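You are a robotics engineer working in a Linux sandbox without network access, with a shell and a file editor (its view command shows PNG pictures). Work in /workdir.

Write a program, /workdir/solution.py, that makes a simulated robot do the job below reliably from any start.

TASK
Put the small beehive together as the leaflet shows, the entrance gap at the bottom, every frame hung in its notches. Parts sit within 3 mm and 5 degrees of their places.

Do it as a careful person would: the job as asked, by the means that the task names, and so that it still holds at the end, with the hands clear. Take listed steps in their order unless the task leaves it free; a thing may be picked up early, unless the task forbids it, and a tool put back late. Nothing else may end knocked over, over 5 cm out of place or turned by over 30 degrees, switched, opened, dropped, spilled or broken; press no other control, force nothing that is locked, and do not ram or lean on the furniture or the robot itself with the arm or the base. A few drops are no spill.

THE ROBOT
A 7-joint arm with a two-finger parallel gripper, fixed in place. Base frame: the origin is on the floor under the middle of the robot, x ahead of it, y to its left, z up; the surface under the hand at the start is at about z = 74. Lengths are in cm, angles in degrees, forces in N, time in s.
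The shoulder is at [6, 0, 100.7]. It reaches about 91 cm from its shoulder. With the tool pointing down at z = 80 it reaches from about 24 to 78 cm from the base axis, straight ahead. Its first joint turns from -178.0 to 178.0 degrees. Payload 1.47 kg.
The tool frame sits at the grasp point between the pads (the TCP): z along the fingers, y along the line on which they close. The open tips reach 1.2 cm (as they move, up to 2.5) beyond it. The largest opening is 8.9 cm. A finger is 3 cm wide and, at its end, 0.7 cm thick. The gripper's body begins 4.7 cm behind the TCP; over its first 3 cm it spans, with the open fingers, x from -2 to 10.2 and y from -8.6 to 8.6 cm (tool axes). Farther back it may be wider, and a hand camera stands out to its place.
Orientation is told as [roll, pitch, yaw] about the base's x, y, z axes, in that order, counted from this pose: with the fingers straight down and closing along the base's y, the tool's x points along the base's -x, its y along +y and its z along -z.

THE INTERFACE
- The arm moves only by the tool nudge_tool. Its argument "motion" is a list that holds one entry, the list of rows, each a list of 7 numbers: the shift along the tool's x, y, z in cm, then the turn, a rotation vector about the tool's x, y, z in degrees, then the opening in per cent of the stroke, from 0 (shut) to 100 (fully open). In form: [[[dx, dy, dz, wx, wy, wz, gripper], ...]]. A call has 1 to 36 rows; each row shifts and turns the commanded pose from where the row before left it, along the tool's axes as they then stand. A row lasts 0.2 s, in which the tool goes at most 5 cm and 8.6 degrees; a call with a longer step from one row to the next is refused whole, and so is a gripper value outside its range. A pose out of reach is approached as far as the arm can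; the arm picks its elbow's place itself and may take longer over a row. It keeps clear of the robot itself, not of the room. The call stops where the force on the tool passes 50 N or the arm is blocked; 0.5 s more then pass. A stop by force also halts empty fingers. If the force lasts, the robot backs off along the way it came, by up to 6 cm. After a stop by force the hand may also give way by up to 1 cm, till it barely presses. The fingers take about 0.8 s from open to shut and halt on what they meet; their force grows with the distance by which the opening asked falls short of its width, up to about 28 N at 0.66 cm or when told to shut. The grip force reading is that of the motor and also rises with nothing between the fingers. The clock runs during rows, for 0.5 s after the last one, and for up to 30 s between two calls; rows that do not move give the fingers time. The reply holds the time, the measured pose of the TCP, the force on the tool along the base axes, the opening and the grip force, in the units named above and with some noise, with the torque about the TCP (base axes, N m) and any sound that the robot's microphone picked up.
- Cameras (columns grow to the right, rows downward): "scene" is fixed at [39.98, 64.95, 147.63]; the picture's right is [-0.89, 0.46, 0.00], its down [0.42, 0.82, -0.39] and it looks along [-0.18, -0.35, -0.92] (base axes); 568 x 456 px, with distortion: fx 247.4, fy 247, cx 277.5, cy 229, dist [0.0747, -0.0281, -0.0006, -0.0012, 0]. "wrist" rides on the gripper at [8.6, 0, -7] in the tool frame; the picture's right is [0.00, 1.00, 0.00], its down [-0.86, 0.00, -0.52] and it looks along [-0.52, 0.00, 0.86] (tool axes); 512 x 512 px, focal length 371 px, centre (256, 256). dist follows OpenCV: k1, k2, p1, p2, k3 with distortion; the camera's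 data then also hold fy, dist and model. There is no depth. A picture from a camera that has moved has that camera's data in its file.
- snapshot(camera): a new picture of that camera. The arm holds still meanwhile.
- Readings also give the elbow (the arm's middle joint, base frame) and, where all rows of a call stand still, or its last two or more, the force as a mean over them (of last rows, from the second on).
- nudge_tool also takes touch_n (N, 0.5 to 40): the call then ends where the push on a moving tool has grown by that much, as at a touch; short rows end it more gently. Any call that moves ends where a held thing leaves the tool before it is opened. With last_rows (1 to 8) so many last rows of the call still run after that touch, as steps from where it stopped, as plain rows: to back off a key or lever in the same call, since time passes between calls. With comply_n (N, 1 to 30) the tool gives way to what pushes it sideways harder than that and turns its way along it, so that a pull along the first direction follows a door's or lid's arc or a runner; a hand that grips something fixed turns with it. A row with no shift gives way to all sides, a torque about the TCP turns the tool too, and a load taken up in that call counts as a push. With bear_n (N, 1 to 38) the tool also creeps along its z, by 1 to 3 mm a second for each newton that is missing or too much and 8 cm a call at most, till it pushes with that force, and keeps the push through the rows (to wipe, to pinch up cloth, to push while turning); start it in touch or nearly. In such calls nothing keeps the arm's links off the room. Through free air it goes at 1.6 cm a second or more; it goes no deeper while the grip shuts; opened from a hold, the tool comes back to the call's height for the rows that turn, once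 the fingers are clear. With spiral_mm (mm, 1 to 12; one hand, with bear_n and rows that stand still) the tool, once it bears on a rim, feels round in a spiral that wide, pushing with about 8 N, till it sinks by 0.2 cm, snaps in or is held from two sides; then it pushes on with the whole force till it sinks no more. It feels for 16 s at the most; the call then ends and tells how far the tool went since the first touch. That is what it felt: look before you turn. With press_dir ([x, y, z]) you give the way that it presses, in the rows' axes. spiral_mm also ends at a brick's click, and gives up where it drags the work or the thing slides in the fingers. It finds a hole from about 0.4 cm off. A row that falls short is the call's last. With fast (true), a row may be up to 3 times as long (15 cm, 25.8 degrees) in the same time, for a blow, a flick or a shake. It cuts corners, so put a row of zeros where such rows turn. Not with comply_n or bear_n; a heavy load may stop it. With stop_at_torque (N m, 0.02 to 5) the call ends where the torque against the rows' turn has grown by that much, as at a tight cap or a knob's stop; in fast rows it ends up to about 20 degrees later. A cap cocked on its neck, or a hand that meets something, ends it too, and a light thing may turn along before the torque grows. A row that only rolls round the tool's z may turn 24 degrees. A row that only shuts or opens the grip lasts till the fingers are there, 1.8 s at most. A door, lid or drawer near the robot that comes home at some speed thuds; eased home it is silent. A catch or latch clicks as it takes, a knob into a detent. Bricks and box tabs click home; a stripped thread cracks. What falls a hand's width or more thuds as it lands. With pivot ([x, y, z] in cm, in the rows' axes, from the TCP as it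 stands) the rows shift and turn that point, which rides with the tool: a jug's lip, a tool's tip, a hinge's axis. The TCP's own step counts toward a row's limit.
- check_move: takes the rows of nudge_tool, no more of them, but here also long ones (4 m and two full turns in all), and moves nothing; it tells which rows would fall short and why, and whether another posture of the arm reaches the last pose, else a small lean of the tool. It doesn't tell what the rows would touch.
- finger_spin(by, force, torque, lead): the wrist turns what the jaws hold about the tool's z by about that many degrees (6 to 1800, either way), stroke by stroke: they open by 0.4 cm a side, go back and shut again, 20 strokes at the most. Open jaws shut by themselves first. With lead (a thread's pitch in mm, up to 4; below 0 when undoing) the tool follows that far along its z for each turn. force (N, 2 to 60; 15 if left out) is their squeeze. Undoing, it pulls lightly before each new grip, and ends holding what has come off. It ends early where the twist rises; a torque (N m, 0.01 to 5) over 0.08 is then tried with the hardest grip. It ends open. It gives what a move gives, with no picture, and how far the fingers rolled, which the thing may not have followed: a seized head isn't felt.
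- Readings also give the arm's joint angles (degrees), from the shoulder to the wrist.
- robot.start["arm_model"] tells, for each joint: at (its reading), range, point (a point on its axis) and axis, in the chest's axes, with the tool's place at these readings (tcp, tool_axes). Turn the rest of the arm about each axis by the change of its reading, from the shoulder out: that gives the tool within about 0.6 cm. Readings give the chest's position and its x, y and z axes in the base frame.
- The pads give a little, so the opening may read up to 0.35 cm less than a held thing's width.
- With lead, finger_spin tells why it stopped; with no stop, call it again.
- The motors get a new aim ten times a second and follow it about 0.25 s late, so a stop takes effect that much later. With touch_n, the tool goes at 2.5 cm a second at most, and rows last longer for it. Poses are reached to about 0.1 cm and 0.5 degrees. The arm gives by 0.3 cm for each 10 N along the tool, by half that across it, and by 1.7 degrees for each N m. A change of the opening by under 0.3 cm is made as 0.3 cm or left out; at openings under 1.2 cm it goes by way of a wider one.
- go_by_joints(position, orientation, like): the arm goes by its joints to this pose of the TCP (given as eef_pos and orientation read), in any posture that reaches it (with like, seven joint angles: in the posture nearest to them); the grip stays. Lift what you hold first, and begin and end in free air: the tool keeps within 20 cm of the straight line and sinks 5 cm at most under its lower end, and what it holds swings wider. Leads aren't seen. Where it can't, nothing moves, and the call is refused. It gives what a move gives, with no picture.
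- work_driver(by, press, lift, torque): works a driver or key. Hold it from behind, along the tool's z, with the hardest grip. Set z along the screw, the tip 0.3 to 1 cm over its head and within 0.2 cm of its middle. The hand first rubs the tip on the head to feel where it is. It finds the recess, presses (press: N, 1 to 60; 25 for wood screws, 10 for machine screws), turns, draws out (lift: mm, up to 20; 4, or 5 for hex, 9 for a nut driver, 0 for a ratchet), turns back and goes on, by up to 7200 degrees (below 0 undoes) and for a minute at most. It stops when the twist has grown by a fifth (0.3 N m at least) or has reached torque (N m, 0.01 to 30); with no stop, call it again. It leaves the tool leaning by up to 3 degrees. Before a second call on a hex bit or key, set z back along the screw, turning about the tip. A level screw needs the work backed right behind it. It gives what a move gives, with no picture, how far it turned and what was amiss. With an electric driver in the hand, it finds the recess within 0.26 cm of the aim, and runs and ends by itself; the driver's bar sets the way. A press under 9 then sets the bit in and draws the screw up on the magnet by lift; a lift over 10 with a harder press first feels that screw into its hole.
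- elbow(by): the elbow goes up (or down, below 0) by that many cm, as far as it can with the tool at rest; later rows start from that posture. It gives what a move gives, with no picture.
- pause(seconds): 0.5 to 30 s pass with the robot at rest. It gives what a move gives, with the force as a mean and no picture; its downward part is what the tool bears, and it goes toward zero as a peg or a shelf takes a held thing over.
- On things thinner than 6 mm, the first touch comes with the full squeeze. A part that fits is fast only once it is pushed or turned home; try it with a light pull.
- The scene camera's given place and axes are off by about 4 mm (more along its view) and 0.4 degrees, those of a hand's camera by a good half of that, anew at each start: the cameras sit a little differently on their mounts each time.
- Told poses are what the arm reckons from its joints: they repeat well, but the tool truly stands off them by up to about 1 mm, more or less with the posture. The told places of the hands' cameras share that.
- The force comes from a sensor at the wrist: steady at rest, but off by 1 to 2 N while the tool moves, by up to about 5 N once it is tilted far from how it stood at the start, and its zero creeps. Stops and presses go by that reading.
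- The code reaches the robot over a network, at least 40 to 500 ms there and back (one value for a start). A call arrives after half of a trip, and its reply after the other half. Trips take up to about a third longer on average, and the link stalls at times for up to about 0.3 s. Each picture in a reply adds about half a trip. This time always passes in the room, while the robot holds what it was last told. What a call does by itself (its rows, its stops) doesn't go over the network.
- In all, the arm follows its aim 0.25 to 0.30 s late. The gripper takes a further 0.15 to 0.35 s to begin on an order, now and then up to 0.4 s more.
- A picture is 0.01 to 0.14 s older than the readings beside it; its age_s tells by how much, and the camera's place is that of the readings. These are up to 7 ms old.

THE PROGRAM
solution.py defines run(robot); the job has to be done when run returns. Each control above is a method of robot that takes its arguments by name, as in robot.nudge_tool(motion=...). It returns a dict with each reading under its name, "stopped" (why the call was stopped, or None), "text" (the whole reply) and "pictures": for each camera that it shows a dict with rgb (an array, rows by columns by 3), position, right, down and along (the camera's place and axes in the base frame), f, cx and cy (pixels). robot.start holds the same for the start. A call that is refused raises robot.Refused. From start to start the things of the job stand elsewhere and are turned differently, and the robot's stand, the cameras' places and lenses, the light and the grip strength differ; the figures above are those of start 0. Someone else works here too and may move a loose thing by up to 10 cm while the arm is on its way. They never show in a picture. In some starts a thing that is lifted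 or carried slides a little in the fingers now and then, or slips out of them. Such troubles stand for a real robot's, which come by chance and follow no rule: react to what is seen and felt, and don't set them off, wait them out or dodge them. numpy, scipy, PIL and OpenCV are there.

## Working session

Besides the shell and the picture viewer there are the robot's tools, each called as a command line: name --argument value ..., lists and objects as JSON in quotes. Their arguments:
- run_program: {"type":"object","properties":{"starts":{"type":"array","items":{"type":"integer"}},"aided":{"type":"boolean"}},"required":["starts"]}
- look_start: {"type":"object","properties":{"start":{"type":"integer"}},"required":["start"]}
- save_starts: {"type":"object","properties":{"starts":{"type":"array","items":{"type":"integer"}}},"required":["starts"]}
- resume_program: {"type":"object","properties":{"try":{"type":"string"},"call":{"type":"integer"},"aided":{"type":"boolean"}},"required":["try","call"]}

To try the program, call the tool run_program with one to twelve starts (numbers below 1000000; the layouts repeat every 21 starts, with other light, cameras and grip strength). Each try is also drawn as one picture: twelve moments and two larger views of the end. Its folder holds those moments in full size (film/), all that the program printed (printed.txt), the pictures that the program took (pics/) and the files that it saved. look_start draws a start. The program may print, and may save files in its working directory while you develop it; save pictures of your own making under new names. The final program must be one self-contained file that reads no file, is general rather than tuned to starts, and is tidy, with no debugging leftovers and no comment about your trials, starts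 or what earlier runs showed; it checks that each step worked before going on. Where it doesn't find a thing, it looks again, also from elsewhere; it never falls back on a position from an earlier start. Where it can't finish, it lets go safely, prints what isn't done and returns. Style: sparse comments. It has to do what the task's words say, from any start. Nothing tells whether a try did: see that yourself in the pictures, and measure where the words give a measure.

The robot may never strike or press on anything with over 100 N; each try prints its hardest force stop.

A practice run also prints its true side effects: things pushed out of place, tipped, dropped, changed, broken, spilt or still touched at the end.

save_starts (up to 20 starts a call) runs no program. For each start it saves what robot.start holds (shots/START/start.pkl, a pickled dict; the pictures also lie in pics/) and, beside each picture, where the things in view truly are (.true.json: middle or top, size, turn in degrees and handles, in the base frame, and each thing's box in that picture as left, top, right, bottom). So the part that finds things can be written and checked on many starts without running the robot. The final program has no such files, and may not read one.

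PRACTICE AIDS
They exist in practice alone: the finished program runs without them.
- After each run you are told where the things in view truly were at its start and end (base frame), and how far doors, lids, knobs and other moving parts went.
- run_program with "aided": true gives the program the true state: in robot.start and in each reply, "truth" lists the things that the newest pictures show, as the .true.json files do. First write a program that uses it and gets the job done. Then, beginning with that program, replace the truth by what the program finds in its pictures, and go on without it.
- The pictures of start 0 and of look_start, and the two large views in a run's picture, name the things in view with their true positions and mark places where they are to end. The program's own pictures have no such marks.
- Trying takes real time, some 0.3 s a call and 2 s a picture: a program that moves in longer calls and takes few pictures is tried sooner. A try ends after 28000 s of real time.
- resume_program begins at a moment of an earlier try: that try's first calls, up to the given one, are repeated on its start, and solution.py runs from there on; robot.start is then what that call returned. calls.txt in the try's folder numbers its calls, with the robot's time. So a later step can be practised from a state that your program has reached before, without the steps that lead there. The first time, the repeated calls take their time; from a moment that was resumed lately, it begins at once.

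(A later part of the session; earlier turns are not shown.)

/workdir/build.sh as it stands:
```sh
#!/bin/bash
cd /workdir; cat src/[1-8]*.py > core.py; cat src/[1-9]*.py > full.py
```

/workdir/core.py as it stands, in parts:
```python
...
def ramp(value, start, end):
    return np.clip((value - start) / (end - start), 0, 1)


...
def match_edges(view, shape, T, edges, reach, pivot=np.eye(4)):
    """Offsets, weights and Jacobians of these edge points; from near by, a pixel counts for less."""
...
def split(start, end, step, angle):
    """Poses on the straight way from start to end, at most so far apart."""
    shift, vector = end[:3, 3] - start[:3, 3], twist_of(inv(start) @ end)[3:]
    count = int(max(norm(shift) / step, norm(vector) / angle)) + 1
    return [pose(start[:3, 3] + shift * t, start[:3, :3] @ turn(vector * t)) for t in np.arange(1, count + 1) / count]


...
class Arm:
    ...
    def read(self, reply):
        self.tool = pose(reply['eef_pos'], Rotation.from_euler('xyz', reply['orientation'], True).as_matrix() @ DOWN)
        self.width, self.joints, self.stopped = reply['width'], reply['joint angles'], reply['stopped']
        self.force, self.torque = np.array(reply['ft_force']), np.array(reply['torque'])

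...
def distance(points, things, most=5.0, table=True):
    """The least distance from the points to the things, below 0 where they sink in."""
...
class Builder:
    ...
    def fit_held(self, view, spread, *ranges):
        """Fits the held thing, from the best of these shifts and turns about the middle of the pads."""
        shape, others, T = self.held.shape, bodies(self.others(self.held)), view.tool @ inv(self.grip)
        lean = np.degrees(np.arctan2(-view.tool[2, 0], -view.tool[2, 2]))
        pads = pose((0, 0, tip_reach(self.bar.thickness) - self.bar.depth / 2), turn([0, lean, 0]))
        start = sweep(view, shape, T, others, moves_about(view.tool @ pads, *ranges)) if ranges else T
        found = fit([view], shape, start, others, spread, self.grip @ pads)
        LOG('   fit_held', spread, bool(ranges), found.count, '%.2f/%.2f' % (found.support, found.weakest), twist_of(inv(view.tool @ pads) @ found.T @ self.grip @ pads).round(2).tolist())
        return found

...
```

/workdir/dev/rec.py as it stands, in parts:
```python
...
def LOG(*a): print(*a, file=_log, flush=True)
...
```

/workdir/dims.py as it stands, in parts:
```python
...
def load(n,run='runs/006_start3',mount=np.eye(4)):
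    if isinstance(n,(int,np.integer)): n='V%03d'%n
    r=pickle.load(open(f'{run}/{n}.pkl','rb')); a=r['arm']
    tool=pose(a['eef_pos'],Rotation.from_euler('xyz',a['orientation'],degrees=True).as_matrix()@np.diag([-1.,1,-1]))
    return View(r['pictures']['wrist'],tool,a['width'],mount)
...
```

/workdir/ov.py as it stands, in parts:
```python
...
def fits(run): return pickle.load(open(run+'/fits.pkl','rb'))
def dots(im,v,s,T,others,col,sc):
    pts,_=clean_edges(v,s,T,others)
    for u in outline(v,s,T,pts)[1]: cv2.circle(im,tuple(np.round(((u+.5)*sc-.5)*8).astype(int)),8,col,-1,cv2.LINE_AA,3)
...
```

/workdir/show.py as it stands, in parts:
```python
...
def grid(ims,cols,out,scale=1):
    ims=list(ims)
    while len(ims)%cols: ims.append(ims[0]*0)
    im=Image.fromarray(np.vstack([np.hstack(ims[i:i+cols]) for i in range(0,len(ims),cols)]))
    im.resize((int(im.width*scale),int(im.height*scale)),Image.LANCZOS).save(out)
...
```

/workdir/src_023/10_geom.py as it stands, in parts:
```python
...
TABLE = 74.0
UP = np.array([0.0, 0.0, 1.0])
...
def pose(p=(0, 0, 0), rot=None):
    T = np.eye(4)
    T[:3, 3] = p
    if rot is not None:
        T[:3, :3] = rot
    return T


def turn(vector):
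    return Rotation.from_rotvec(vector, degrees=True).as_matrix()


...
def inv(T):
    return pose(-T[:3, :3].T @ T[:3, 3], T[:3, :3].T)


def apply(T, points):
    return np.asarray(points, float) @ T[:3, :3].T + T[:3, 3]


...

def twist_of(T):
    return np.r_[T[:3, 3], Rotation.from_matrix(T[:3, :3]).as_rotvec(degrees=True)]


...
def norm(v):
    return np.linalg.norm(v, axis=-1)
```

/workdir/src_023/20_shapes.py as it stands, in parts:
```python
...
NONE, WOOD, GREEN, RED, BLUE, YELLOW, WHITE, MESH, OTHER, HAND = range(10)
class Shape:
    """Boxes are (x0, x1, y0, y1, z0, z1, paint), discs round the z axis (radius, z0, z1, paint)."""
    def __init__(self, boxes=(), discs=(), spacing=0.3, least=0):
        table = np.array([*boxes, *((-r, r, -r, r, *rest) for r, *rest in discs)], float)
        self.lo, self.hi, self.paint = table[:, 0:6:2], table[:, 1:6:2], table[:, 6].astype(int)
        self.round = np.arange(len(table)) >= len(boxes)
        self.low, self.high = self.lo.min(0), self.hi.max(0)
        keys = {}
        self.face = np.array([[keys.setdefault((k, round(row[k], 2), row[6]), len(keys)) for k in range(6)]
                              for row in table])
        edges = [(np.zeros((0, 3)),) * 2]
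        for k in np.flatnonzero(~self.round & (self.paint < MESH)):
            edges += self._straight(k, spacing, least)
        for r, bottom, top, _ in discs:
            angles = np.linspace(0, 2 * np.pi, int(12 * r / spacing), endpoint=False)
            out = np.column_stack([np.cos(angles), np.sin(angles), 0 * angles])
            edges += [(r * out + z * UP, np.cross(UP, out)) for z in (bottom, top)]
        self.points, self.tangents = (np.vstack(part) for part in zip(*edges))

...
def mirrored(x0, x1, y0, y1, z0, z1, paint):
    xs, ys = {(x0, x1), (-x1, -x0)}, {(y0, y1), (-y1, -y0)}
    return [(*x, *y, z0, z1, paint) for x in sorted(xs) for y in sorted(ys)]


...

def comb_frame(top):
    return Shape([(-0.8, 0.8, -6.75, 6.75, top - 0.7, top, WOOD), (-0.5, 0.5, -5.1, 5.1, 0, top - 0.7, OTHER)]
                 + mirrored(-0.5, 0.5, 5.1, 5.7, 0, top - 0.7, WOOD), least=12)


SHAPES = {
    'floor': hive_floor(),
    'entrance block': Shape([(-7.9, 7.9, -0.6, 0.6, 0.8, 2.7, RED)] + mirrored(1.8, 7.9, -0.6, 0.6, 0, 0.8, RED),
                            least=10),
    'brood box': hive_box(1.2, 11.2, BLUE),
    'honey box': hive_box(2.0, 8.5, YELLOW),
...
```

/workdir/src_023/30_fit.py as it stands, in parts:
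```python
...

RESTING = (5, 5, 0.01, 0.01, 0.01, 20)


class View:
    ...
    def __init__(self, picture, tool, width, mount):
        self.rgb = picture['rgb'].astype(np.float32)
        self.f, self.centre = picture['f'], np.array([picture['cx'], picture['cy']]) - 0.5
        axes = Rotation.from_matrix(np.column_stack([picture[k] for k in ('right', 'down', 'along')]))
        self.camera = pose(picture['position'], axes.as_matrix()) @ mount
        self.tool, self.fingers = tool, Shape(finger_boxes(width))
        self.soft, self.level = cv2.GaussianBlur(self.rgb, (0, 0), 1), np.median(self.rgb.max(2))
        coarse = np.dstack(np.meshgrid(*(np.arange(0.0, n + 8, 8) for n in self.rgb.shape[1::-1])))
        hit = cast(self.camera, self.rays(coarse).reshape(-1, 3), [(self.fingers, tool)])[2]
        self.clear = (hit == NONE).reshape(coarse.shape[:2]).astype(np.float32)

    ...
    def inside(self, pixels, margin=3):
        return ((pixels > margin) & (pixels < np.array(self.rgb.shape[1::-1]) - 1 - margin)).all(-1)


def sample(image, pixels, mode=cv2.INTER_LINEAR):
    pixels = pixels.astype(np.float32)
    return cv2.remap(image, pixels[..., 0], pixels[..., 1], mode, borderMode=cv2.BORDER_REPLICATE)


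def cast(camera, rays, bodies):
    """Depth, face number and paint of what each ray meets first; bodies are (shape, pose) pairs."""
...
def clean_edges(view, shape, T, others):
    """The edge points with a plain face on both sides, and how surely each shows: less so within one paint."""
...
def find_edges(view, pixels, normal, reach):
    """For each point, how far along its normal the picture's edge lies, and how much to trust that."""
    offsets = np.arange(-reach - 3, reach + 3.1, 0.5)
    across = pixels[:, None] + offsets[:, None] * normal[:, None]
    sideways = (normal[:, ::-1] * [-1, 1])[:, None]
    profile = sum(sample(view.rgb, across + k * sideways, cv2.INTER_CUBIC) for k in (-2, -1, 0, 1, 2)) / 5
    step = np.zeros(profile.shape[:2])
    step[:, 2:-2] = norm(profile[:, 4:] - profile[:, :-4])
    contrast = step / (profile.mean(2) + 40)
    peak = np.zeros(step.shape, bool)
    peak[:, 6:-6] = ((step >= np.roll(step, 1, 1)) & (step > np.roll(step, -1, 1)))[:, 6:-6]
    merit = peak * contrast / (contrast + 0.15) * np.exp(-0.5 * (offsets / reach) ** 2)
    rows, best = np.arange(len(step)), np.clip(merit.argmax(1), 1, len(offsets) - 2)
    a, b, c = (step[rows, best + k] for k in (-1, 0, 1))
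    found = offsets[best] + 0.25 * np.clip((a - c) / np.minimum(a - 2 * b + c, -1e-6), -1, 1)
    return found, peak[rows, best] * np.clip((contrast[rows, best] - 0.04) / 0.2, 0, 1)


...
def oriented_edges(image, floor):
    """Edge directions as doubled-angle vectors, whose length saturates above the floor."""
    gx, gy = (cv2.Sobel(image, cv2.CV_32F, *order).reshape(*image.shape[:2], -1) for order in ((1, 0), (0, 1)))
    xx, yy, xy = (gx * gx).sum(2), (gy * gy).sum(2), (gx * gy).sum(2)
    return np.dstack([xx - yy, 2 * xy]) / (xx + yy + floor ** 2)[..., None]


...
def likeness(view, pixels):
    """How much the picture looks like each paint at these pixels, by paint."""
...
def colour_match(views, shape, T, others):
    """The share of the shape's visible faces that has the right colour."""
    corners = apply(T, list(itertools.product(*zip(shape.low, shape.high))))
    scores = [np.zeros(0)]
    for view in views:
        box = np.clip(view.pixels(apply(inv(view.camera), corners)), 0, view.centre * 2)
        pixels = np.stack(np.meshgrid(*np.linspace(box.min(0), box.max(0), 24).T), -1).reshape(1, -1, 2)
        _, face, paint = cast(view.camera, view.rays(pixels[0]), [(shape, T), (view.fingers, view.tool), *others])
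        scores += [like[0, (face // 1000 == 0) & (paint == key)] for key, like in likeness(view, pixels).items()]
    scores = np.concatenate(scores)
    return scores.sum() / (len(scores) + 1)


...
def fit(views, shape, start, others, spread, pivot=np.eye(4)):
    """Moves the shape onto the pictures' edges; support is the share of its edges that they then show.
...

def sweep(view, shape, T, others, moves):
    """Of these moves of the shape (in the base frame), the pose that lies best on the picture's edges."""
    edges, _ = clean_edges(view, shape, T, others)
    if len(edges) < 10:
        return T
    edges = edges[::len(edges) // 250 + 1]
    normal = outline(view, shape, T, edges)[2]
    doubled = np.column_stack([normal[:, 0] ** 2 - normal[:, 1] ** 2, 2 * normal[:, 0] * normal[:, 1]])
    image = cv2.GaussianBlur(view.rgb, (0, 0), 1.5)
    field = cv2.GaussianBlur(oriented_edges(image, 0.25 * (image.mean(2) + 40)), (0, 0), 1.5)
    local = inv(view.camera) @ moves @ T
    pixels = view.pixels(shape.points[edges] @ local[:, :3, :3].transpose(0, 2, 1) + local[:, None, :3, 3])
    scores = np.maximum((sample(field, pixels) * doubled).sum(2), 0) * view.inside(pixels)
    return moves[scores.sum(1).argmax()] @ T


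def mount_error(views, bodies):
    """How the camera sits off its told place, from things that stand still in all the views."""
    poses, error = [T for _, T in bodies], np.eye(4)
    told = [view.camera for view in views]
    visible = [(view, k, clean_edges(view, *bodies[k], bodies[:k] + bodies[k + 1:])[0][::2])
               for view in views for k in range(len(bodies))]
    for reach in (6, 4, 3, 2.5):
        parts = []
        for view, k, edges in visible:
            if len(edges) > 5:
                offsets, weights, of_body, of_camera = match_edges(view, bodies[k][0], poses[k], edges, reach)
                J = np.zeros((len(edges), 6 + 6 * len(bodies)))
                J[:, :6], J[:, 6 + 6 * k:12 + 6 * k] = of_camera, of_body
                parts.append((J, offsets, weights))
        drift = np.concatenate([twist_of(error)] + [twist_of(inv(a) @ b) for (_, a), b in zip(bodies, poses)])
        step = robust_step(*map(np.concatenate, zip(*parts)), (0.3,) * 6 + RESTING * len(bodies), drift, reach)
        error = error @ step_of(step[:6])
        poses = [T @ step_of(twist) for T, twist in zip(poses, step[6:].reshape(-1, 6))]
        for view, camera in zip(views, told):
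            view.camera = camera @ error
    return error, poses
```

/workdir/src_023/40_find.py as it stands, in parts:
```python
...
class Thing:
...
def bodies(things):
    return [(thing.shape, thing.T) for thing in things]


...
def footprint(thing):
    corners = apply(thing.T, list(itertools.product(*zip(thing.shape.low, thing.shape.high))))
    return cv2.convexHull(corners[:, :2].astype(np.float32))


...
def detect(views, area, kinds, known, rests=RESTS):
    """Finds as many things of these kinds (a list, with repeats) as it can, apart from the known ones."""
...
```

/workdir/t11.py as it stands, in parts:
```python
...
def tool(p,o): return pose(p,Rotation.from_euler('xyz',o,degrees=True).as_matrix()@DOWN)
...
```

View /workdir/v/a.png

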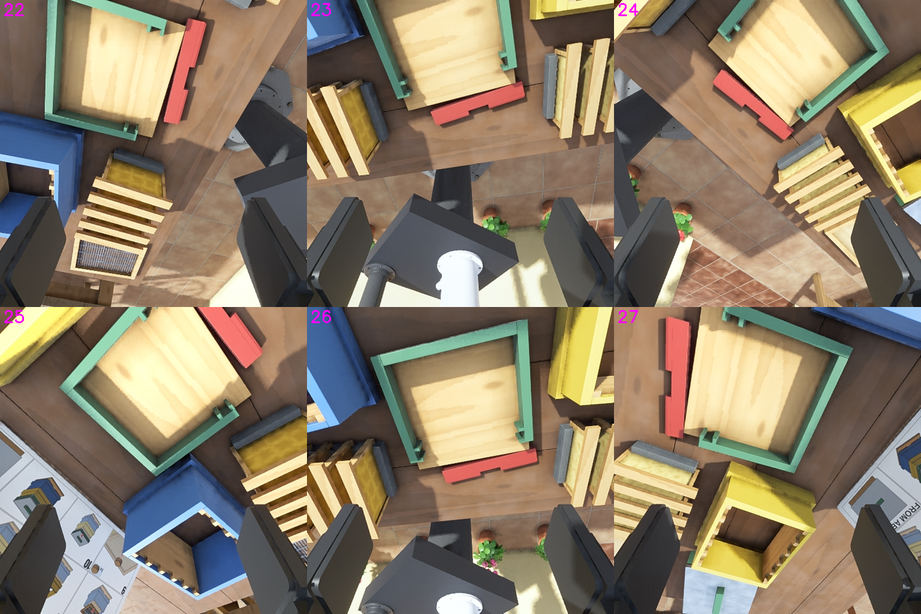

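```bash
cd /workdir; python - <<'E'
p='src/30_fit.py'; s=open(p).read()
s=s.replace("""        self.rgb = picture['rgb'].astype(np.float32)
""","""        self.rgb = picture['rgb'].astype(np.float32)
        self.light = self.rgb ** GAMMA
""")
s=s.replace("RESTING = (5, 5, 0.01, 0.01, 0.01, 20)\n","GAMMA = 2.2\nRESTING = (5, 5, 0.01, 0.01, 0.01, 20)\n")
s=s.replace("""    profile = sum(sample(view.rgb, across + k * sideways, cv2.INTER_CUBIC) for k in (-2, -1, 0, 1, 2)) / 5
    step = np.zeros(profile.shape[:2])
    step[:, 2:-2] = norm(profile[:, 4:] - profile[:, :-4])
    contrast = step / (profile.mean(2) + 40)
""","""    light = sum(sample(view.light, across + k * sideways, cv2.INTER_CUBIC) for k in (-2, -1, 0, 1, 2)) / 5
    shade = np.maximum(light, 0) ** (1 / GAMMA)
    step, contrast = (np.pad(norm(profile[:, 4:] - profile[:, :-4]), ((0, 0), (2, 2))) for profile in (light, shade))
    contrast /= shade.mean(2) + 40
""")
old=s[s.index("def sweep(view"):s.index("def mount_error")]
new='''def edge_field(view, blur, mask=1.0):
    image = cv2.GaussianBlur(view.rgb, (0, 0), 1.5)
    return cv2.GaussianBlur(oriented_edges(image, 0.25 * (image.mean(2) + 40)) * mask, (0, 0), blur)


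def edge_scores(view, field, points, tangents, poses):
    """For each pose of these edge points, how well they lie on the edges of the field."""
    scores = []
    for chunk in np.array_split(poses, len(poses) // 4000 + 1):
        local = (inv(view.camera) @ chunk).astype(np.float32)
        p, t = (np.float32(part) @ local[:, :3, :3].transpose(0, 2, 1) for part in (points, tangents))
        p += local[:, None, :3, 3]
        pixels = view.pixels(p)
        x, y = (t[..., k] * p[..., 2] - p[..., k] * t[..., 2] for k in (0, 1))
        found = sample(field, pixels)
        agreement = (found[..., 0] * (y * y - x * x) - found[..., 1] * 2 * x * y) / (x * x + y * y + 1)
        scores.append((np.maximum(agreement, 0) * view.inside(pixels)).sum(1))
    return np.concatenate(scores)


def sweep(view, shape, T, others, moves):
    """Of these moves of the shape (in the base frame), the pose that lies best on the picture's edges."""
    edges, _ = clean_edges(view, shape, T, others)
    if len(edges) < 10:
        return T
    edges = edges[::len(edges) // 250 + 1]
    return moves[edge_scores(view, edge_field(view, 1.5), shape.points[edges], shape.tangents[edges], moves @ T).argmax()] @ T


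'''
s=s.replace(old,new)
open(p,'w').write(s)
p='src/10_geom.py'; s=open(p).read()
s=s.replace('''def twist_of(T):''','''def poses_of(points, rotations):
    poses = np.tile(np.eye(4), (len(points), 1, 1))
    poses[:, :3, 3], poses[:, :3, :3] = points, rotations
    return poses


def twist_of(T):''')
open(p,'w').write(s)
p='src/20_shapes.py'; s=open(p).read()
s=s.replace("""        self.low, self.high = self.lo.min(0), self.hi.max(0)
""","""        self.low, self.high = self.lo.min(0), self.hi.max(0)
        self.middle, self.corners = (self.low + self.high) / 2, np.array(list(itertools.product(*zip(self.low, self.high))))
""")
open(p,'w').write(s)
for p in ('src/30_fit.py','src/40_find.py'):
    s=open(p).read()
    s=s.replace("apply(T, list(itertools.product(*zip(shape.low, shape.high))))","apply(T, shape.corners)").replace("apply(thing.T, list(itertools.product(*zip(thing.shape.low, thing.shape.high))))","apply(thing.T, thing.shape.corners)")
    open(p,'w').write(s)
E
cat > src/45_stray.py <<'E'
# ---------------------------------------------------------------- finding a thing that lies anyhow

def stray_mask(view, shape, known):
    """Where the picture has a paint of this shape near by, and no edge of the known things."""
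    size = view.rgb.shape[1::-1]
    pixels = np.dstack(np.meshgrid(*(np.arange(0.5, n, 2) for n in size)))
    like = likeness(view, pixels)
    painted = np.max([like[paint] for paint in set(shape.paint) if paint < MESH], 0)
    hit = cast(view.camera, view.rays(pixels).reshape(-1, 3), [(view.fingers, view.tool), *known])
    face, paint = (a.reshape(painted.shape).astype(np.float32) for a in hit[1:])
    plain = cv2.morphologyEx(face, cv2.MORPH_GRADIENT, np.ones((3, 3))) == 0
    return cv2.resize(cv2.dilate(painted, np.ones((4, 4))) * plain * (paint != HAND), size)


def segments(view, mask):
    """The rays to the ends of the picture's straight edges within the mask."""
    finder, lab = cv2.createLineSegmentDetector(), cv2.cvtColor(view.rgb.astype(np.uint8), cv2.COLOR_RGB2LAB)
    layers = (lab[..., 0], *(cv2.convertScaleAbs(lab[..., k], alpha=3, beta=-256) for k in (1, 2)))
    found = [lines.reshape(-1, 2, 2) for layer in layers if (lines := finder.detect(layer)[0]) is not None]
    ends = np.vstack([np.zeros((1, 2, 2)), *found])
    length = norm(ends[:, 1] - ends[:, 0]) * sample(mask, np.linspace(ends[:, 0], ends[:, 1], 12)).mean(0)
    order = np.argsort(-length)[:50]
    return view.rays(ends[order[length[order] > 15]]) @ view.camera[:3, :3].T


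def stray_lines(views, masks, fields, area):
    """The middles and directions of the most telling straight edges in space that two views agree on."""
    lines = [np.zeros((0, 2, 3))]
    seen = [(view.camera[:3, 3], segments(view, mask)) for view, mask in zip(views, masks)]
    for (eye, rays), (other_eye, other_rays) in itertools.combinations(seen, 2):
        normals = np.cross(other_rays[:, 0], other_rays[:, 1])
        depth = (normals @ (other_eye - eye)) / (rays @ normals.T + 1e-12)
        lines.append((eye + depth[..., None] * rays[:, :, None]).transpose(0, 2, 1, 3).reshape(-1, 2, 3))
    ends = np.vstack(lines)
    middle, along = ends.mean(1), ends[:, 1] - ends[:, 0]
    keep = ((ends > np.r_[area[0], TABLE + 0.2]) & (ends < np.r_[area[1], TABLE + 32])).all((1, 2))
    keep &= (norm(along) > 2) & (norm(along) < 21)
    middle, along = middle[keep], along[keep]
    if not keep.any():
        return []
    stretches, steps = poses_of(middle, along[:, :, None] * [1, 0, 0]), np.outer(np.linspace(-0.5, 0.5, 12), (1, 0, 0))
    scores = sorted_sum([edge_scores(view, field, steps, 0 * steps + (1, 0, 0), stretches) for view, field in zip(views, fields)])
    lines = []
    for k in np.argsort(-scores * np.sqrt(norm(along)))[:400]:
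        way = along[k] / norm(along[k])
        if all(norm(np.cross(middle[k] - p, d)) > 0.4 or abs(way @ d) < 0.98 for p, d in lines):
            lines.append((middle[k], way))
    return lines[:14]


def sorted_sum(scores):
    """The sum over the views, in which the two best count less: any two agree by chance."""
    scores = np.sort(scores, 0)
    return scores[:-2].sum(0) + 0.3 * scores[-2:].sum(0)


def poses_on_lines(shape, lines):
    """Poses that put a stretch of one of the shape's edges onto one of the lines."""
    picks = np.flatnonzero(shape.points[:, 0] >= 0)
    picks = np.random.default_rng(0).permutation(picks)[:110]
    local = np.array([np.roll(np.eye(3), -np.abs(t).argmax(), 1).T for t in shape.tangents[picks]])
    spins = Rotation.from_euler('yx', list(itertools.product((0, 180), range(0, 360, 8))), True).as_matrix()
    poses = [np.zeros((0, 4, 4))]
    for middle, way in lines:
        rotations = (Rotation.align_vectors(way, (1, 0, 0))[0].as_matrix() @ spins)[:, None] @ local
        offsets = np.einsum('ijkl,jl->ijk', rotations, shape.points[picks])
        poses.append(poses_of(middle - offsets.reshape(-1, 3), rotations.reshape(-1, 3, 3)))
    return np.vstack(poses)


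def poses_on_tops(shape, views, masks, area, known):
    """Poses of a small round thing that lies on the table or on the known things, where the views show something."""
    places = np.dstack(np.meshgrid(*(np.arange(low, high, 0.5) for low, high in zip(*area)))).reshape(-1, 2)
    rays = np.column_stack([places * [1, -1], np.full(len(places), 1e4)]) / 1e4
    places = np.column_stack([places, np.maximum(1e4 - cast(pose(1e4 * UP, turn([180, 0, 0])), rays, known)[0], TABLE)])
    scores = []
    for view, mask in zip(views, masks):
        pixels = view.pixels(apply(inv(view.camera), places + 1.2 * UP))
        busy = cv2.GaussianBlur(norm(edge_field(view, 1, mask[..., None])), (0, 0), 10)
        scores.append(busy[tuple(np.clip(pixels, 0, 2 * view.centre).astype(int).T[::-1])] * view.inside(pixels))
    places = places[np.argsort(-sorted_sum(scores))[:2500]]
    tilts = [(0, 0), (180, 0), *itertools.product([90], range(0, 360, 20))]
    return np.vstack([poses_of(places + shape.high[0 if tilt == 90 else 2] / (1 if tilt == 90 else 2) * UP - rot @ shape.middle, rot)
                      for (tilt, _), rot in zip(tilts, Rotation.from_euler('xz', tilts, True).as_matrix())])


def distinct(poses, shape, gap, most):
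    kept, corners = [], poses[:, :3, :3] @ shape.corners.T + poses[:, :3, 3:]
    left = np.arange(len(poses))
    while len(left) and len(kept) < most:
        kept.append(left[0])
        left = left[np.abs(corners[left] - corners[left[0]]).max((1, 2)) > gap]
    return poses[kept]


def find_stray(views, area, kind, known):
    """Such a thing in any pose within the area, or None."""
    shape, others, rng = SHAPES[kind], bodies(known), np.random.default_rng(0)
    masks = [stray_mask(view, shape, others) for view in views]
    if kind == 'bung':
        poses = poses_on_tops(shape, views, masks, area, others)
    else:
        fields = [edge_field(view, 1, mask[..., None]) for view, mask in zip(views, masks)]
        poses = poses_on_lines(shape, stray_lines(views, masks, fields, area))
    lowest = (poses[:, 2, :3] @ shape.corners.T).min(1) + poses[:, 2, 3]
    poses, picks = poses[lowest > TABLE - 1.2], rng.permutation(len(shape.points))
    centre, size = pose(shape.middle), norm(shape.high - shape.middle)
    for blur, count, most in ((4, 50, 300), (3, 100, 100), (2, 150, 40), (1.5, 200, 8)):
        if not len(poses):
            return None
        points = shape.points[picks[:count]], shape.tangents[picks[:count]]
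        scores = sorted_sum([edge_scores(view, edge_field(view, blur, mask[..., None]), *points, poses)
                             for view, mask in zip(views, masks)])
        best = distinct(poses[np.argsort(-scores)[:5000]], shape, 0.25 * size ** 0.5, most)
        twists = rng.normal(size=(len(best) * 60, 6)) * 0.04 * blur
        jitter = poses_of(twists[:, :3], turn(np.degrees(twists[:, 3:] / size)))
        poses = np.vstack([best, np.repeat(best, 60, 0) @ centre @ jitter @ inv(centre)])
    flips = [centre @ pose(rot=turn(axis)) @ inv(centre) for axis in ((180, 0, 0), (0, 180, 0))]
    rated = []
    for start in (*best, *(best[0] @ flips)):
        found = fit(views, shape, start, others, ANYHOW, centre)
        colour = colour_match(views, shape, found.T, others)
        sunk = distance(apply(found.T, shape.points[picks[:300]]), [thing for thing in known if thing.kind != 'rack'])
        LOG('   stray', kind, '%.2f/%.2f n %d col %.2f sunk %.2f' % (found.support, found.weakest, found.count, colour, sunk), apply(found.T, shape.middle).round(1), found.T[2, :3].round(2))
        if found.support > 0.5 and found.count > 60 and colour > 0.5 and sunk > -0.45:
            rated.append((found.support ** 3 * colour * found.count ** 0.5, found.T))
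    return Thing(kind, max(rated, key=lambda pair: pair[0])[1]) if rated else None


ANYHOW = (1, 1, 1, 8, 8, 8)

E
cat > t21.py <<'E'
from ov import *
import time,json
def case_real(run,ns,kind,centre):
    F=[f for f in fits(run) if f['n']<=ns[0]][-1]
    known=[Thing(k,T) for k,T in F['others'] if k!=kind]
    return run,ns,kind,np.array(centre),known,F['mount']
cases=[case_real('runs/025_start21',[22,23,24],'entrance block',(47.6,28.8)),case_real('runs/023_start31',[22,23,24],'entrance block',None)]
for run in ('runs/024_start3','runs/024_start11'):
    for d in pickle.load(open(run+'/drops.pkl','rb')):
        cases.append((run,d['views'],d['kind'],d['T'][:2,3],[Thing(k,T) for k,T in d['things']],d['mount']))
sel=[int(a) for a in sys.argv[1:] if a.isdigit()] or range(len(cases)); ims=[]
core.VERB='-v' in sys.argv
for i in sel:
    run,ns,kind,c,known,mount=cases[i]; V=[load(n,run,mount) for n in ns]
    if c.ndim==0: c=np.mean([v.tool[:2,3] for v in V],0)
    t=time.time(); th=find_stray(V,(c-20,c+20),kind,known)
    s=SHAPES[kind]
    if th:
        f=fit(V,s,th.T,bodies(known),ANYHOW); print(i,kind,'%.1fs'%(time.time()-t),'%.2f/%.2f'%(f.support,f.weakest),f.count,apply(th.T,s.middle).round(1),th.T[2,:3].round(2))
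    else: print(i,kind,'none %.1fs'%(time.time()-t))
    v=V[0] if not th else max(V,key=lambda v:len(clean_edges(v,s,th.T,bodies(known))[0]))
    im=v.rgb.astype(np.uint8)
    if th:
        dots(im,v,s,th.T,bodies(known),(255,0,255),1)
        u=np.clip(v.pixels(apply(inv(v.camera)@th.T,s.middle)),150,362).astype(int); im=im[u[1]-150:u[1]+150,u[0]-150:u[0]+150].copy()
    else: im=cv2.resize(im,(300,300),interpolation=cv2.INTER_AREA)
    cv2.putText(im,str(i),(5,25),0,.8,(255,0,255),2); ims.append(im)
grid(ims,5,'v/a.png',1)
E
./build.sh; python t21.py 0 1 -v
```

```text
   stray entrance block 0.91/0.68 n 409 col 1.00 sunk -0.83 [45.9 24.2 74.3] [-0.03 -0.97 -0.23]
   stray entrance block 0.93/0.71 n 403 col 1.00 sunk -0.76 [45.9 24.2 74.3] [ 0.03  0.97 -0.23]
   stray entrance block 0.93/0.71 n 350 col 1.00 sunk -0.74 [45.9 24.2 74.5] [-0.03 -0.95 -0.32]
   stray entrance block 0.91/0.61 n 411 col 1.00 sunk -0.82 [45.9 24.2 74.3] [ 0.03  0.97 -0.23]
   stray entrance block 0.93/0.67 n 402 col 1.00 sunk -0.72 [45.9 24.2 74.3] [ 0.02  0.97 -0.23]
   stray entrance block 0.89/0.11 n 312 col 0.99 sunk -0.62 [46.  24.1 74.5] [-0.02 -0.94 -0.35]
   stray entrance block 0.89/0.10 n 318 col 1.00 sunk -0.65 [45.9 24.1 74.5] [ 0.01  0.93 -0.36]
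   stray entrance block 0.93/0.70 n 411 col 1.00 sunk -0.84 [45.9 24.2 74.3] [ 0.03  0.97 -0.23]
   stray entrance block 0.72/0.72 n 399 col 0.97 sunk -0.77 [45.9 24.2 74.3] [-0.02  0.97  0.24]
   stray entrance block 0.72/0.72 n 399 col 0.97 sunk -0.77 [45.9 24.2 74.3] [ 0.02 -0.97  0.24]
0 entrance block none 4.3s
   stray entrance block 0.74/0.52 n 343 col 0.97 sunk -0.58 [ 47.6 -22.8  77.4] [ 0.23 -0.32  0.92]
   stray entrance block 0.78/0.55 n 334 col 0.97 sunk -0.41 [ 47.7 -22.8  77.8] [-0.2   0.32  0.93]
   stray entrance block 0.64/0.44 n 439 col 0.97 sunk -0.29 [ 47.7 -22.9  78.1] [ 0.23  0.26 -0.94]
   stray entrance block 0.73/0.57 n 448 col 0.97 sunk -0.40 [ 47.7 -22.8  77.8] [-0.2   0.3   0.93]
   stray entrance block 0.87/0.50 n 423 col 1.00 sunk -0.22 [ 47.5 -22.7  76.5] [-0.01 -0.18 -0.98]
   stray entrance block 0.99/0.97 n 366 col 1.00 sunk -0.07 [ 47.5 -22.8  76.6] [0.   0.18 0.98]
   stray entrance block 0.91/0.90 n 466 col 0.97 sunk 0.03 [ 47.6 -22.9  76.6] [ 0.   -0.03  1.  ]
   stray entrance block 0.66/0.52 n 385 col 0.96 sunk -0.23 [ 47.5 -22.8  77.4] [ 0.13  0.31 -0.94]
   stray entrance block 0.71/0.43 n 337 col 0.95 sunk -0.60 [ 47.6 -22.7  77.4] [ 0.23  0.33 -0.91]
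   stray entrance block 0.71/0.43 n 337 col 0.95 sunk -0.60 [ 47.6 -22.7  77.4] [-0.23 -0.33 -0.91]
1 entrance block 5.0s 0.91/0.90 450 [ 47.5 -22.8  76.6] [0.   0.18 0.98]
```

```bash
cd /workdir; python - <<'E'
p='src/45_stray.py'; s=open(p).read()
old=s[s.index("    flips = [centre"):s.index("ANYHOW = (1")]
new='''    turns = [(180, 0, 0), (0, 180, 0), *(sign * 12 * np.eye(3)[(shape.high - shape.low).argmax()] for sign in (-1, 1))]

    def rated(start):
        found = fit(views, shape, start, others, ANYHOW, centre)
        colour = colour_match(views, shape, found.T, others)
        sunk = distance(apply(found.T, shape.points[picks[:300]]), [thing for thing in known if thing.kind != 'rack'])
        LOG('   stray', kind, '%.2f/%.2f n %d col %.2f sunk %.2f' % (found.support, found.weakest, found.count, colour, sunk), apply(found.T, shape.middle).round(1), found.T[2, :3].round(2))
        good = found.plausible and found.count > 60 and colour > 0.5
        return good * found.support ** 2 * (found.support + found.weakest) * colour * found.count ** 0.3 * ramp(sunk, -1.2, -0.2), found

    merit, found = max(map(rated, [*best, *(squared(T, shape) for T in best[:4])]), key=lambda pair: pair[0])
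    for _ in range(2):
        starts = [found.T, squared(found.T, shape), *(found.T @ centre @ pose(rot=turn(by)) @ inv(centre) for by in turns)]
        merit, found = max([(merit, found), *map(rated, starts)], key=lambda pair: pair[0])
    LOG('stray', kind, round(merit, 2), '%.2f/%.2f' % (found.support, found.weakest), apply(found.T, shape.middle).round(1), found.T[2, :3].round(2))
    return Thing(kind, found.T) if merit > 1.5 else None


def squared(T, shape):
    """The pose turned about the shape's middle till its most nearly upright axis is upright."""
    axis = T[:3, np.abs(T[2, :3]).argmax()]
    middle = pose(apply(T, shape.middle))
    return middle @ pose(rot=Rotation.align_vectors(UP * np.sign(axis[2]), axis)[0].as_matrix()) @ inv(middle) @ T


'''
s=s.replace(old,new); open(p,'w').write(s)
E
./build.sh; python t21.py -v | grep -v "^   stray"
```

```text
stray entrance block 8.75 0.96/0.82 [46.  24.3 74.6] [-0.    1.    0.02]
0 entrance block 5.3s 0.95/0.84 254 [46.  24.3 74.6] [-0.    1.    0.02]
stray entrance block 11.28 0.99/0.98 [ 47.5 -22.8  76.6] [0.   0.18 0.98]
1 entrance block 6.0s 0.91/0.90 448 [ 47.5 -22.8  76.6] [0.   0.18 0.98]
stray deep frame 7.54 0.96/0.93 [48.4 -5.8 83.3] [ 0. -0.  1.]
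2 deep frame 8.3s 0.96/0.93 227 [48.4 -5.8 83.3] [ 0. -0.  1.]
stray deep frame 8.26 0.91/0.92 [40.2  3.3 76.5] [ 0.94  0.02 -0.35]
3 deep frame 7.0s 0.90/0.91 706 [40.2  3.3 76.5] [ 0.94  0.02 -0.35]
stray deep frame 4.87 0.82/0.92 [48.5 -5.1 83.3] [-0.17  0.    0.99]
4 deep frame 8.3s 0.80/0.92 251 [48.5 -5.1 83.3] [-0.17  0.    0.99]
stray deep frame 8.63 0.94/0.93 [ 48.3 -11.6  83.9] [-0.02 -0.05  1.  ]
5 deep frame 8.3s 0.93/0.93 430 [ 48.3 -11.6  83.9] [-0.02 -0.05  1.  ]
stray deep frame 5.05 0.77/0.62 [47.4  5.5 77.2] [ 0.94 -0.12 -0.33]
6 deep frame 6.5s 0.77/0.61 863 [47.4  5.5 77.2] [ 0.94 -0.12 -0.33]
stray shallow frame 8.29 0.93/0.93 [ 48.2 -11.3  85.6] [ 0.09 -0.05  0.99]
7 shallow frame 8.2s 0.92/0.93 390 [ 48.2 -11.3  85.6] [ 0.09 -0.05  0.99]
stray shallow frame 8.27 0.93/0.94 [ 48.2 -11.3  85.6] [ 0.09 -0.05  0.99]
8 shallow frame 7.6s 0.93/0.93 393 [ 48.2 -11.3  85.6] [ 0.09 -0.05  0.99]
stray deep frame 3.48 0.72/0.71 [52.8 -3.9 83.2] [ 0. -0.  1.]
9 deep frame 8.1s 0.68/0.49 220 [52.8 -3.9 83.2] [ 0. -0.  1.]
stray deep frame 4.61 0.76/0.70 [38.5  3.  79.3] [0.02 0.   1.  ]
10 deep frame 7.8s 0.74/0.62 350 [38.5  3.  79.3] [0.02 0.   1.  ]
stray deep frame 0.91 0.54/0.32 [53.2 -1.7 88.8] [0.16 0.62 0.77]
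11 deep frame none 7.8s
stray deep frame 1.14 0.58/0.72 [ 54.2 -13.2  78.2] [0.8  0.59 0.01]
12 deep frame none 8.4s
stray deep frame 6.03 0.80/0.77 [38.6  2.9 79.3] [ 0.03 -0.    1.  ]
13 deep frame 7.6s 0.76/0.60 455 [38.6  2.9 79.3] [ 0.03 -0.    1.  ]
stray shallow frame 0.93 0.62/0.32 [ 54.2 -11.4  78. ] [-0.81 -0.58  0.09]
14 shallow frame none 7.9s
stray shallow frame 4.21 0.73/0.74 [ 40.5 -31.6  77.8] [ 0.74 -0.    0.68]
15 shallow frame 6.5s 0.73/0.74 909 [ 40.5 -31.6  77.8] [ 0.74 -0.    0.68]
stray shallow frame 3.39 0.64/0.74 [ 44.9 -32.6  77. ] [-0.9   0.    0.44]
16 shallow frame 5.9s 0.63/0.73 584 [ 44.9 -32.6  77. ] [-0.9   0.    0.44]
stray shallow frame 4.43 0.73/0.67 [ 39.3 -37.1  77.5] [0.18 0.   0.98]
17 shallow frame 6.2s 0.72/0.67 452 [ 39.3 -37.1  77.5] [0.18 0.   0.98]
stray shallow frame 4.83 0.78/0.73 [ 39.4 -19.8  75.3] [ 0.99 -0.07 -0.08]
18 shallow frame 6.8s 0.74/0.74 523 [ 39.4 -19.8  75.3] [ 0.99 -0.07 -0.08]
```

View /workdir/v/a.png

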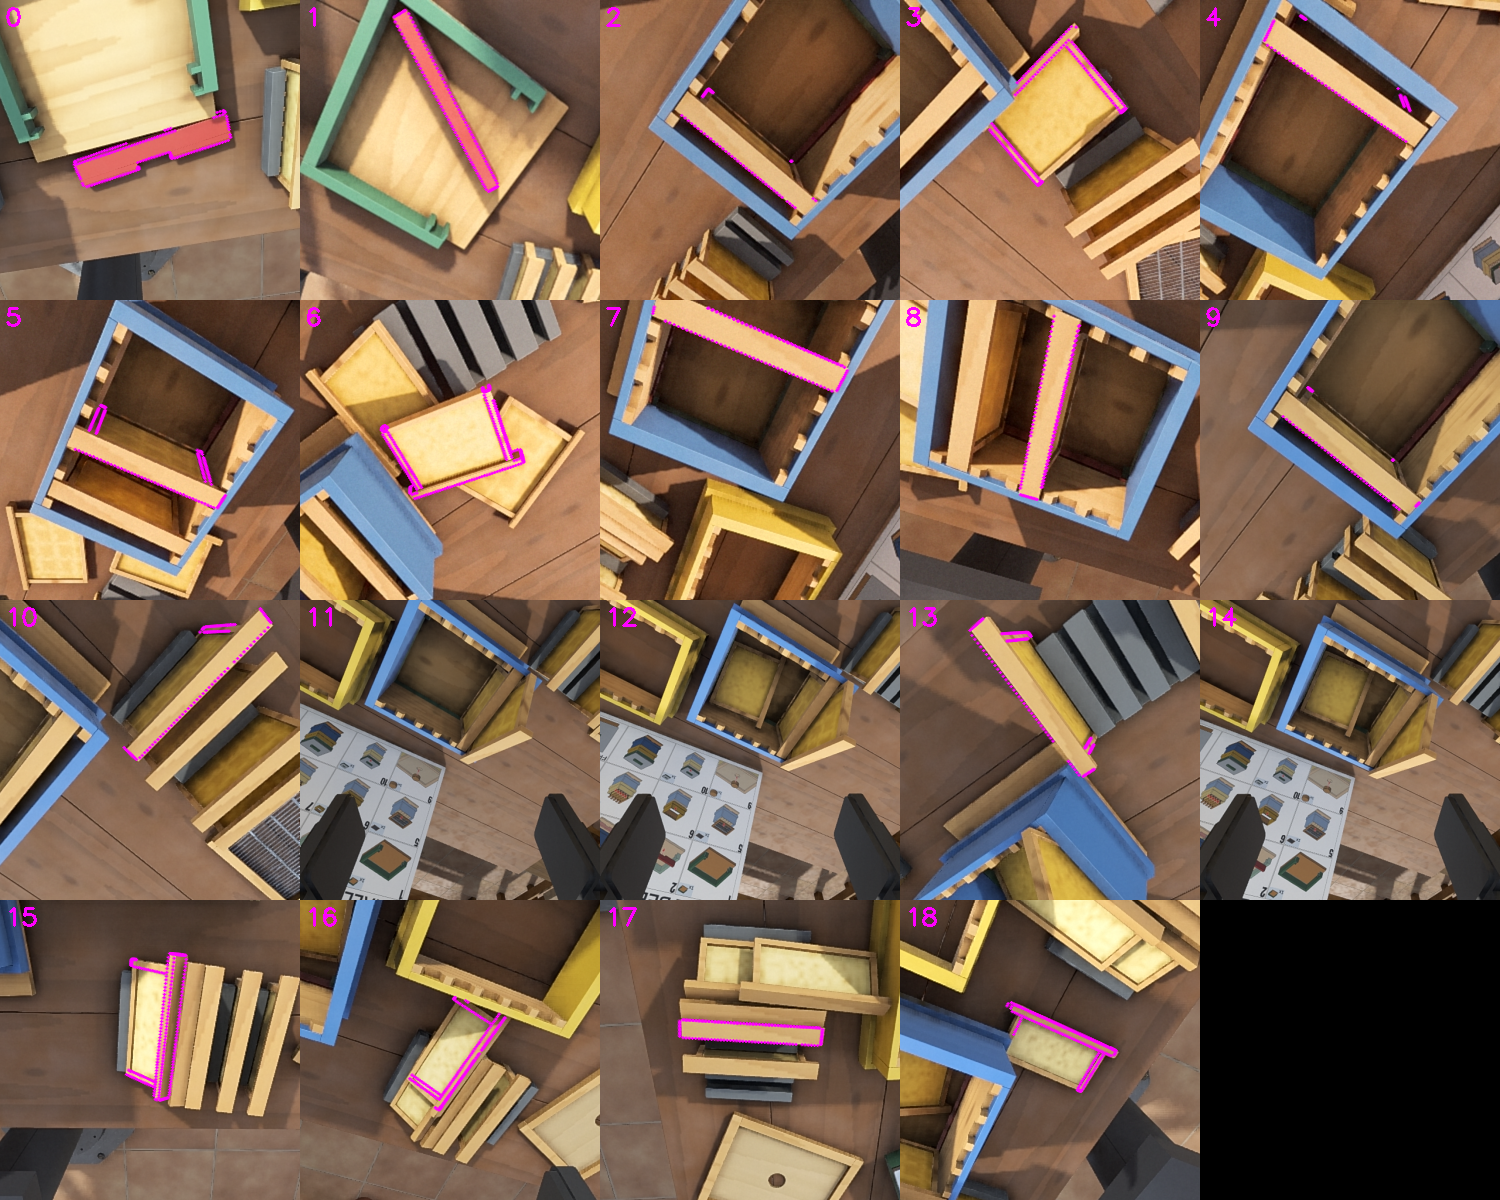

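```bash
cd /workdir; python - <<'E'
p='src/20_shapes.py'; s=open(p).read()
old=s[s.index("def comb_frame"):s.index("SHAPES = {")]
new='''def comb_frame(top):
    return Shape([(-0.8, 0.8, -6.75, 6.75, top - 0.7, top, WOOD), (-0.5, 0.5, -5.1, 5.1, 0, 0.6, WOOD),
                  (-0.25, 0.25, -5.1, 5.1, 0.6, top - 0.7, OTHER)]
                 + mirrored(-0.5, 0.5, 5.1, 5.7, 0, top - 0.7, WOOD), least=12)


'''
s=s.replace(old,new); open(p,'w').write(s)
E
./build.sh; cat > t22.py <<'E'
import sys; sys.argv=['x','999']
exec(open('t21.py').read().split('sel=')[0])
ims=[]
for i in (3,6,18,15):
    run,ns,kind,c,known,mount=cases[i]; V=[load(n,run,mount) for n in ns]
    th=find_stray(V,(c-20,c+20),kind,known); s=SHAPES[kind]
    f=fit(V,s,th.T,bodies(known),ANYHOW); print(i,f.support,f.weakest); th.T=f.T
    acc={}
    for v in V:
        e,_=clean_edges(v,s,th.T,bodies(known)); 
        if len(e)<5: continue
        off,w,J,_=match_edges(v,s,th.T,e,3)
        for p,t,o,ww,j in zip(s.points[e],s.tangents[e],off,w,J):
            k=np.abs(t).argmax(); key=(int(k),)+tuple(round(abs(float(x)),2) for n,x in enumerate(p) if n!=k)
            acc.setdefault(key,[]).append((o,ww,*(j[:3]*np.sign(p+1e-6))))
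    for k,a in sorted(acc.items()):
        a=np.array(a)
        if len(a)>25 and a[:,1].mean()>.3:
            x=np.linalg.solve(a[:,2:].T@(a[:,2:]*a[:,1:2])+np.eye(3)*30,a[:,2:].T@(a[:,0]*a[:,1])); print('  ',k,len(a),a[:,1].mean().round(2),x.round(2))
    v=max(V,key=lambda v:len(clean_edges(v,s,th.T,bodies(known))[0]))
    im=cv2.resize(v.rgb.astype(np.uint8),None,fx=3,fy=3,interpolation=cv2.INTER_CUBIC); dots(im,v,s,th.T,bodies(known),(255,0,255),3)
    u=3*np.clip(v.pixels(apply(inv(v.camera)@th.T,s.middle)),100,412).astype(int); ims.append(im[u[1]-300:u[1]+300,u[0]-300:u[0]+300].copy())
grid(ims,2,'v/a.png',1)
E
python t22.py
```

```text
3 0.9703735297017637 0.9647038459109638
   (0, 6.75, 8.5) 37 1.0 [ 0.   -0.01  0.02]
   (1, 0.5, 0.0) 118 1.0 [-0.07 -0.   -0.  ]
   (1, 0.5, 0.6) 121 0.94 [-0.01 -0.   -0.  ]
   (1, 0.8, 9.2) 123 1.0 [-0.12  0.    0.06]
   (2, 0.5, 5.1) 144 0.96 [-0.03  0.01  0.  ]
   (2, 0.5, 5.7) 139 0.99 [-0.06  0.03  0.  ]
6 0.7526556844270705 0.6792266487649051
   (0, 5.7, 0.0) 36 0.99 [0.   0.06 0.05]
   (0, 6.75, 8.5) 64 0.98 [-0.   -0.04  0.09]
   (1, 0.5, 0.0) 204 1.0 [-0.01 -0.    0.  ]
   (1, 0.8, 8.5) 40 0.98 [-0.08  0.   -0.07]
   (1, 0.8, 9.2) 176 0.81 [-0.07  0.    0.03]
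   (2, 0.5, 5.1) 156 0.81 [0.02 0.01 0.  ]
   (2, 0.5, 5.7) 205 0.92 [-0.03  0.02 -0.  ]
18 0.7159984037995265 0.733138811119075
   (1, 0.5, 0.0) 79 1.0 [-0.08  0.   -0.04]
   (1, 0.5, 0.6) 96 0.81 [-0.01  0.    0.04]
   (1, 0.8, 5.0) 63 0.97 [-0.22  0.   -0.07]
   (1, 0.8, 5.7) 189 1.0 [-0.1   0.    0.06]
   (2, 0.5, 5.1) 34 0.75 [-0.01 -0.05  0.  ]
   (2, 0.5, 5.7) 62 1.0 [ 0.2  -0.08  0.  ]
15 0.6852372497386398 0.6549010268747807
   (0, 6.75, 5.7) 92 0.95 [-0.    0.07 -0.05]
   (1, 0.5, 0.0) 46 1.0 [ 0.01 -0.    0.05]
   (1, 0.8, 5.0) 172 0.93 [-0.03 -0.   -0.03]
   (1, 0.8, 5.7) 336 1.0 [-0.08  0.   -0.01]
   (2, 0.5, 5.1) 78 0.78 [-0.01 -0.03  0.  ]
   (2, 0.5, 5.7) 93 1.0 [ 0.09 -0.   -0.  ]
```

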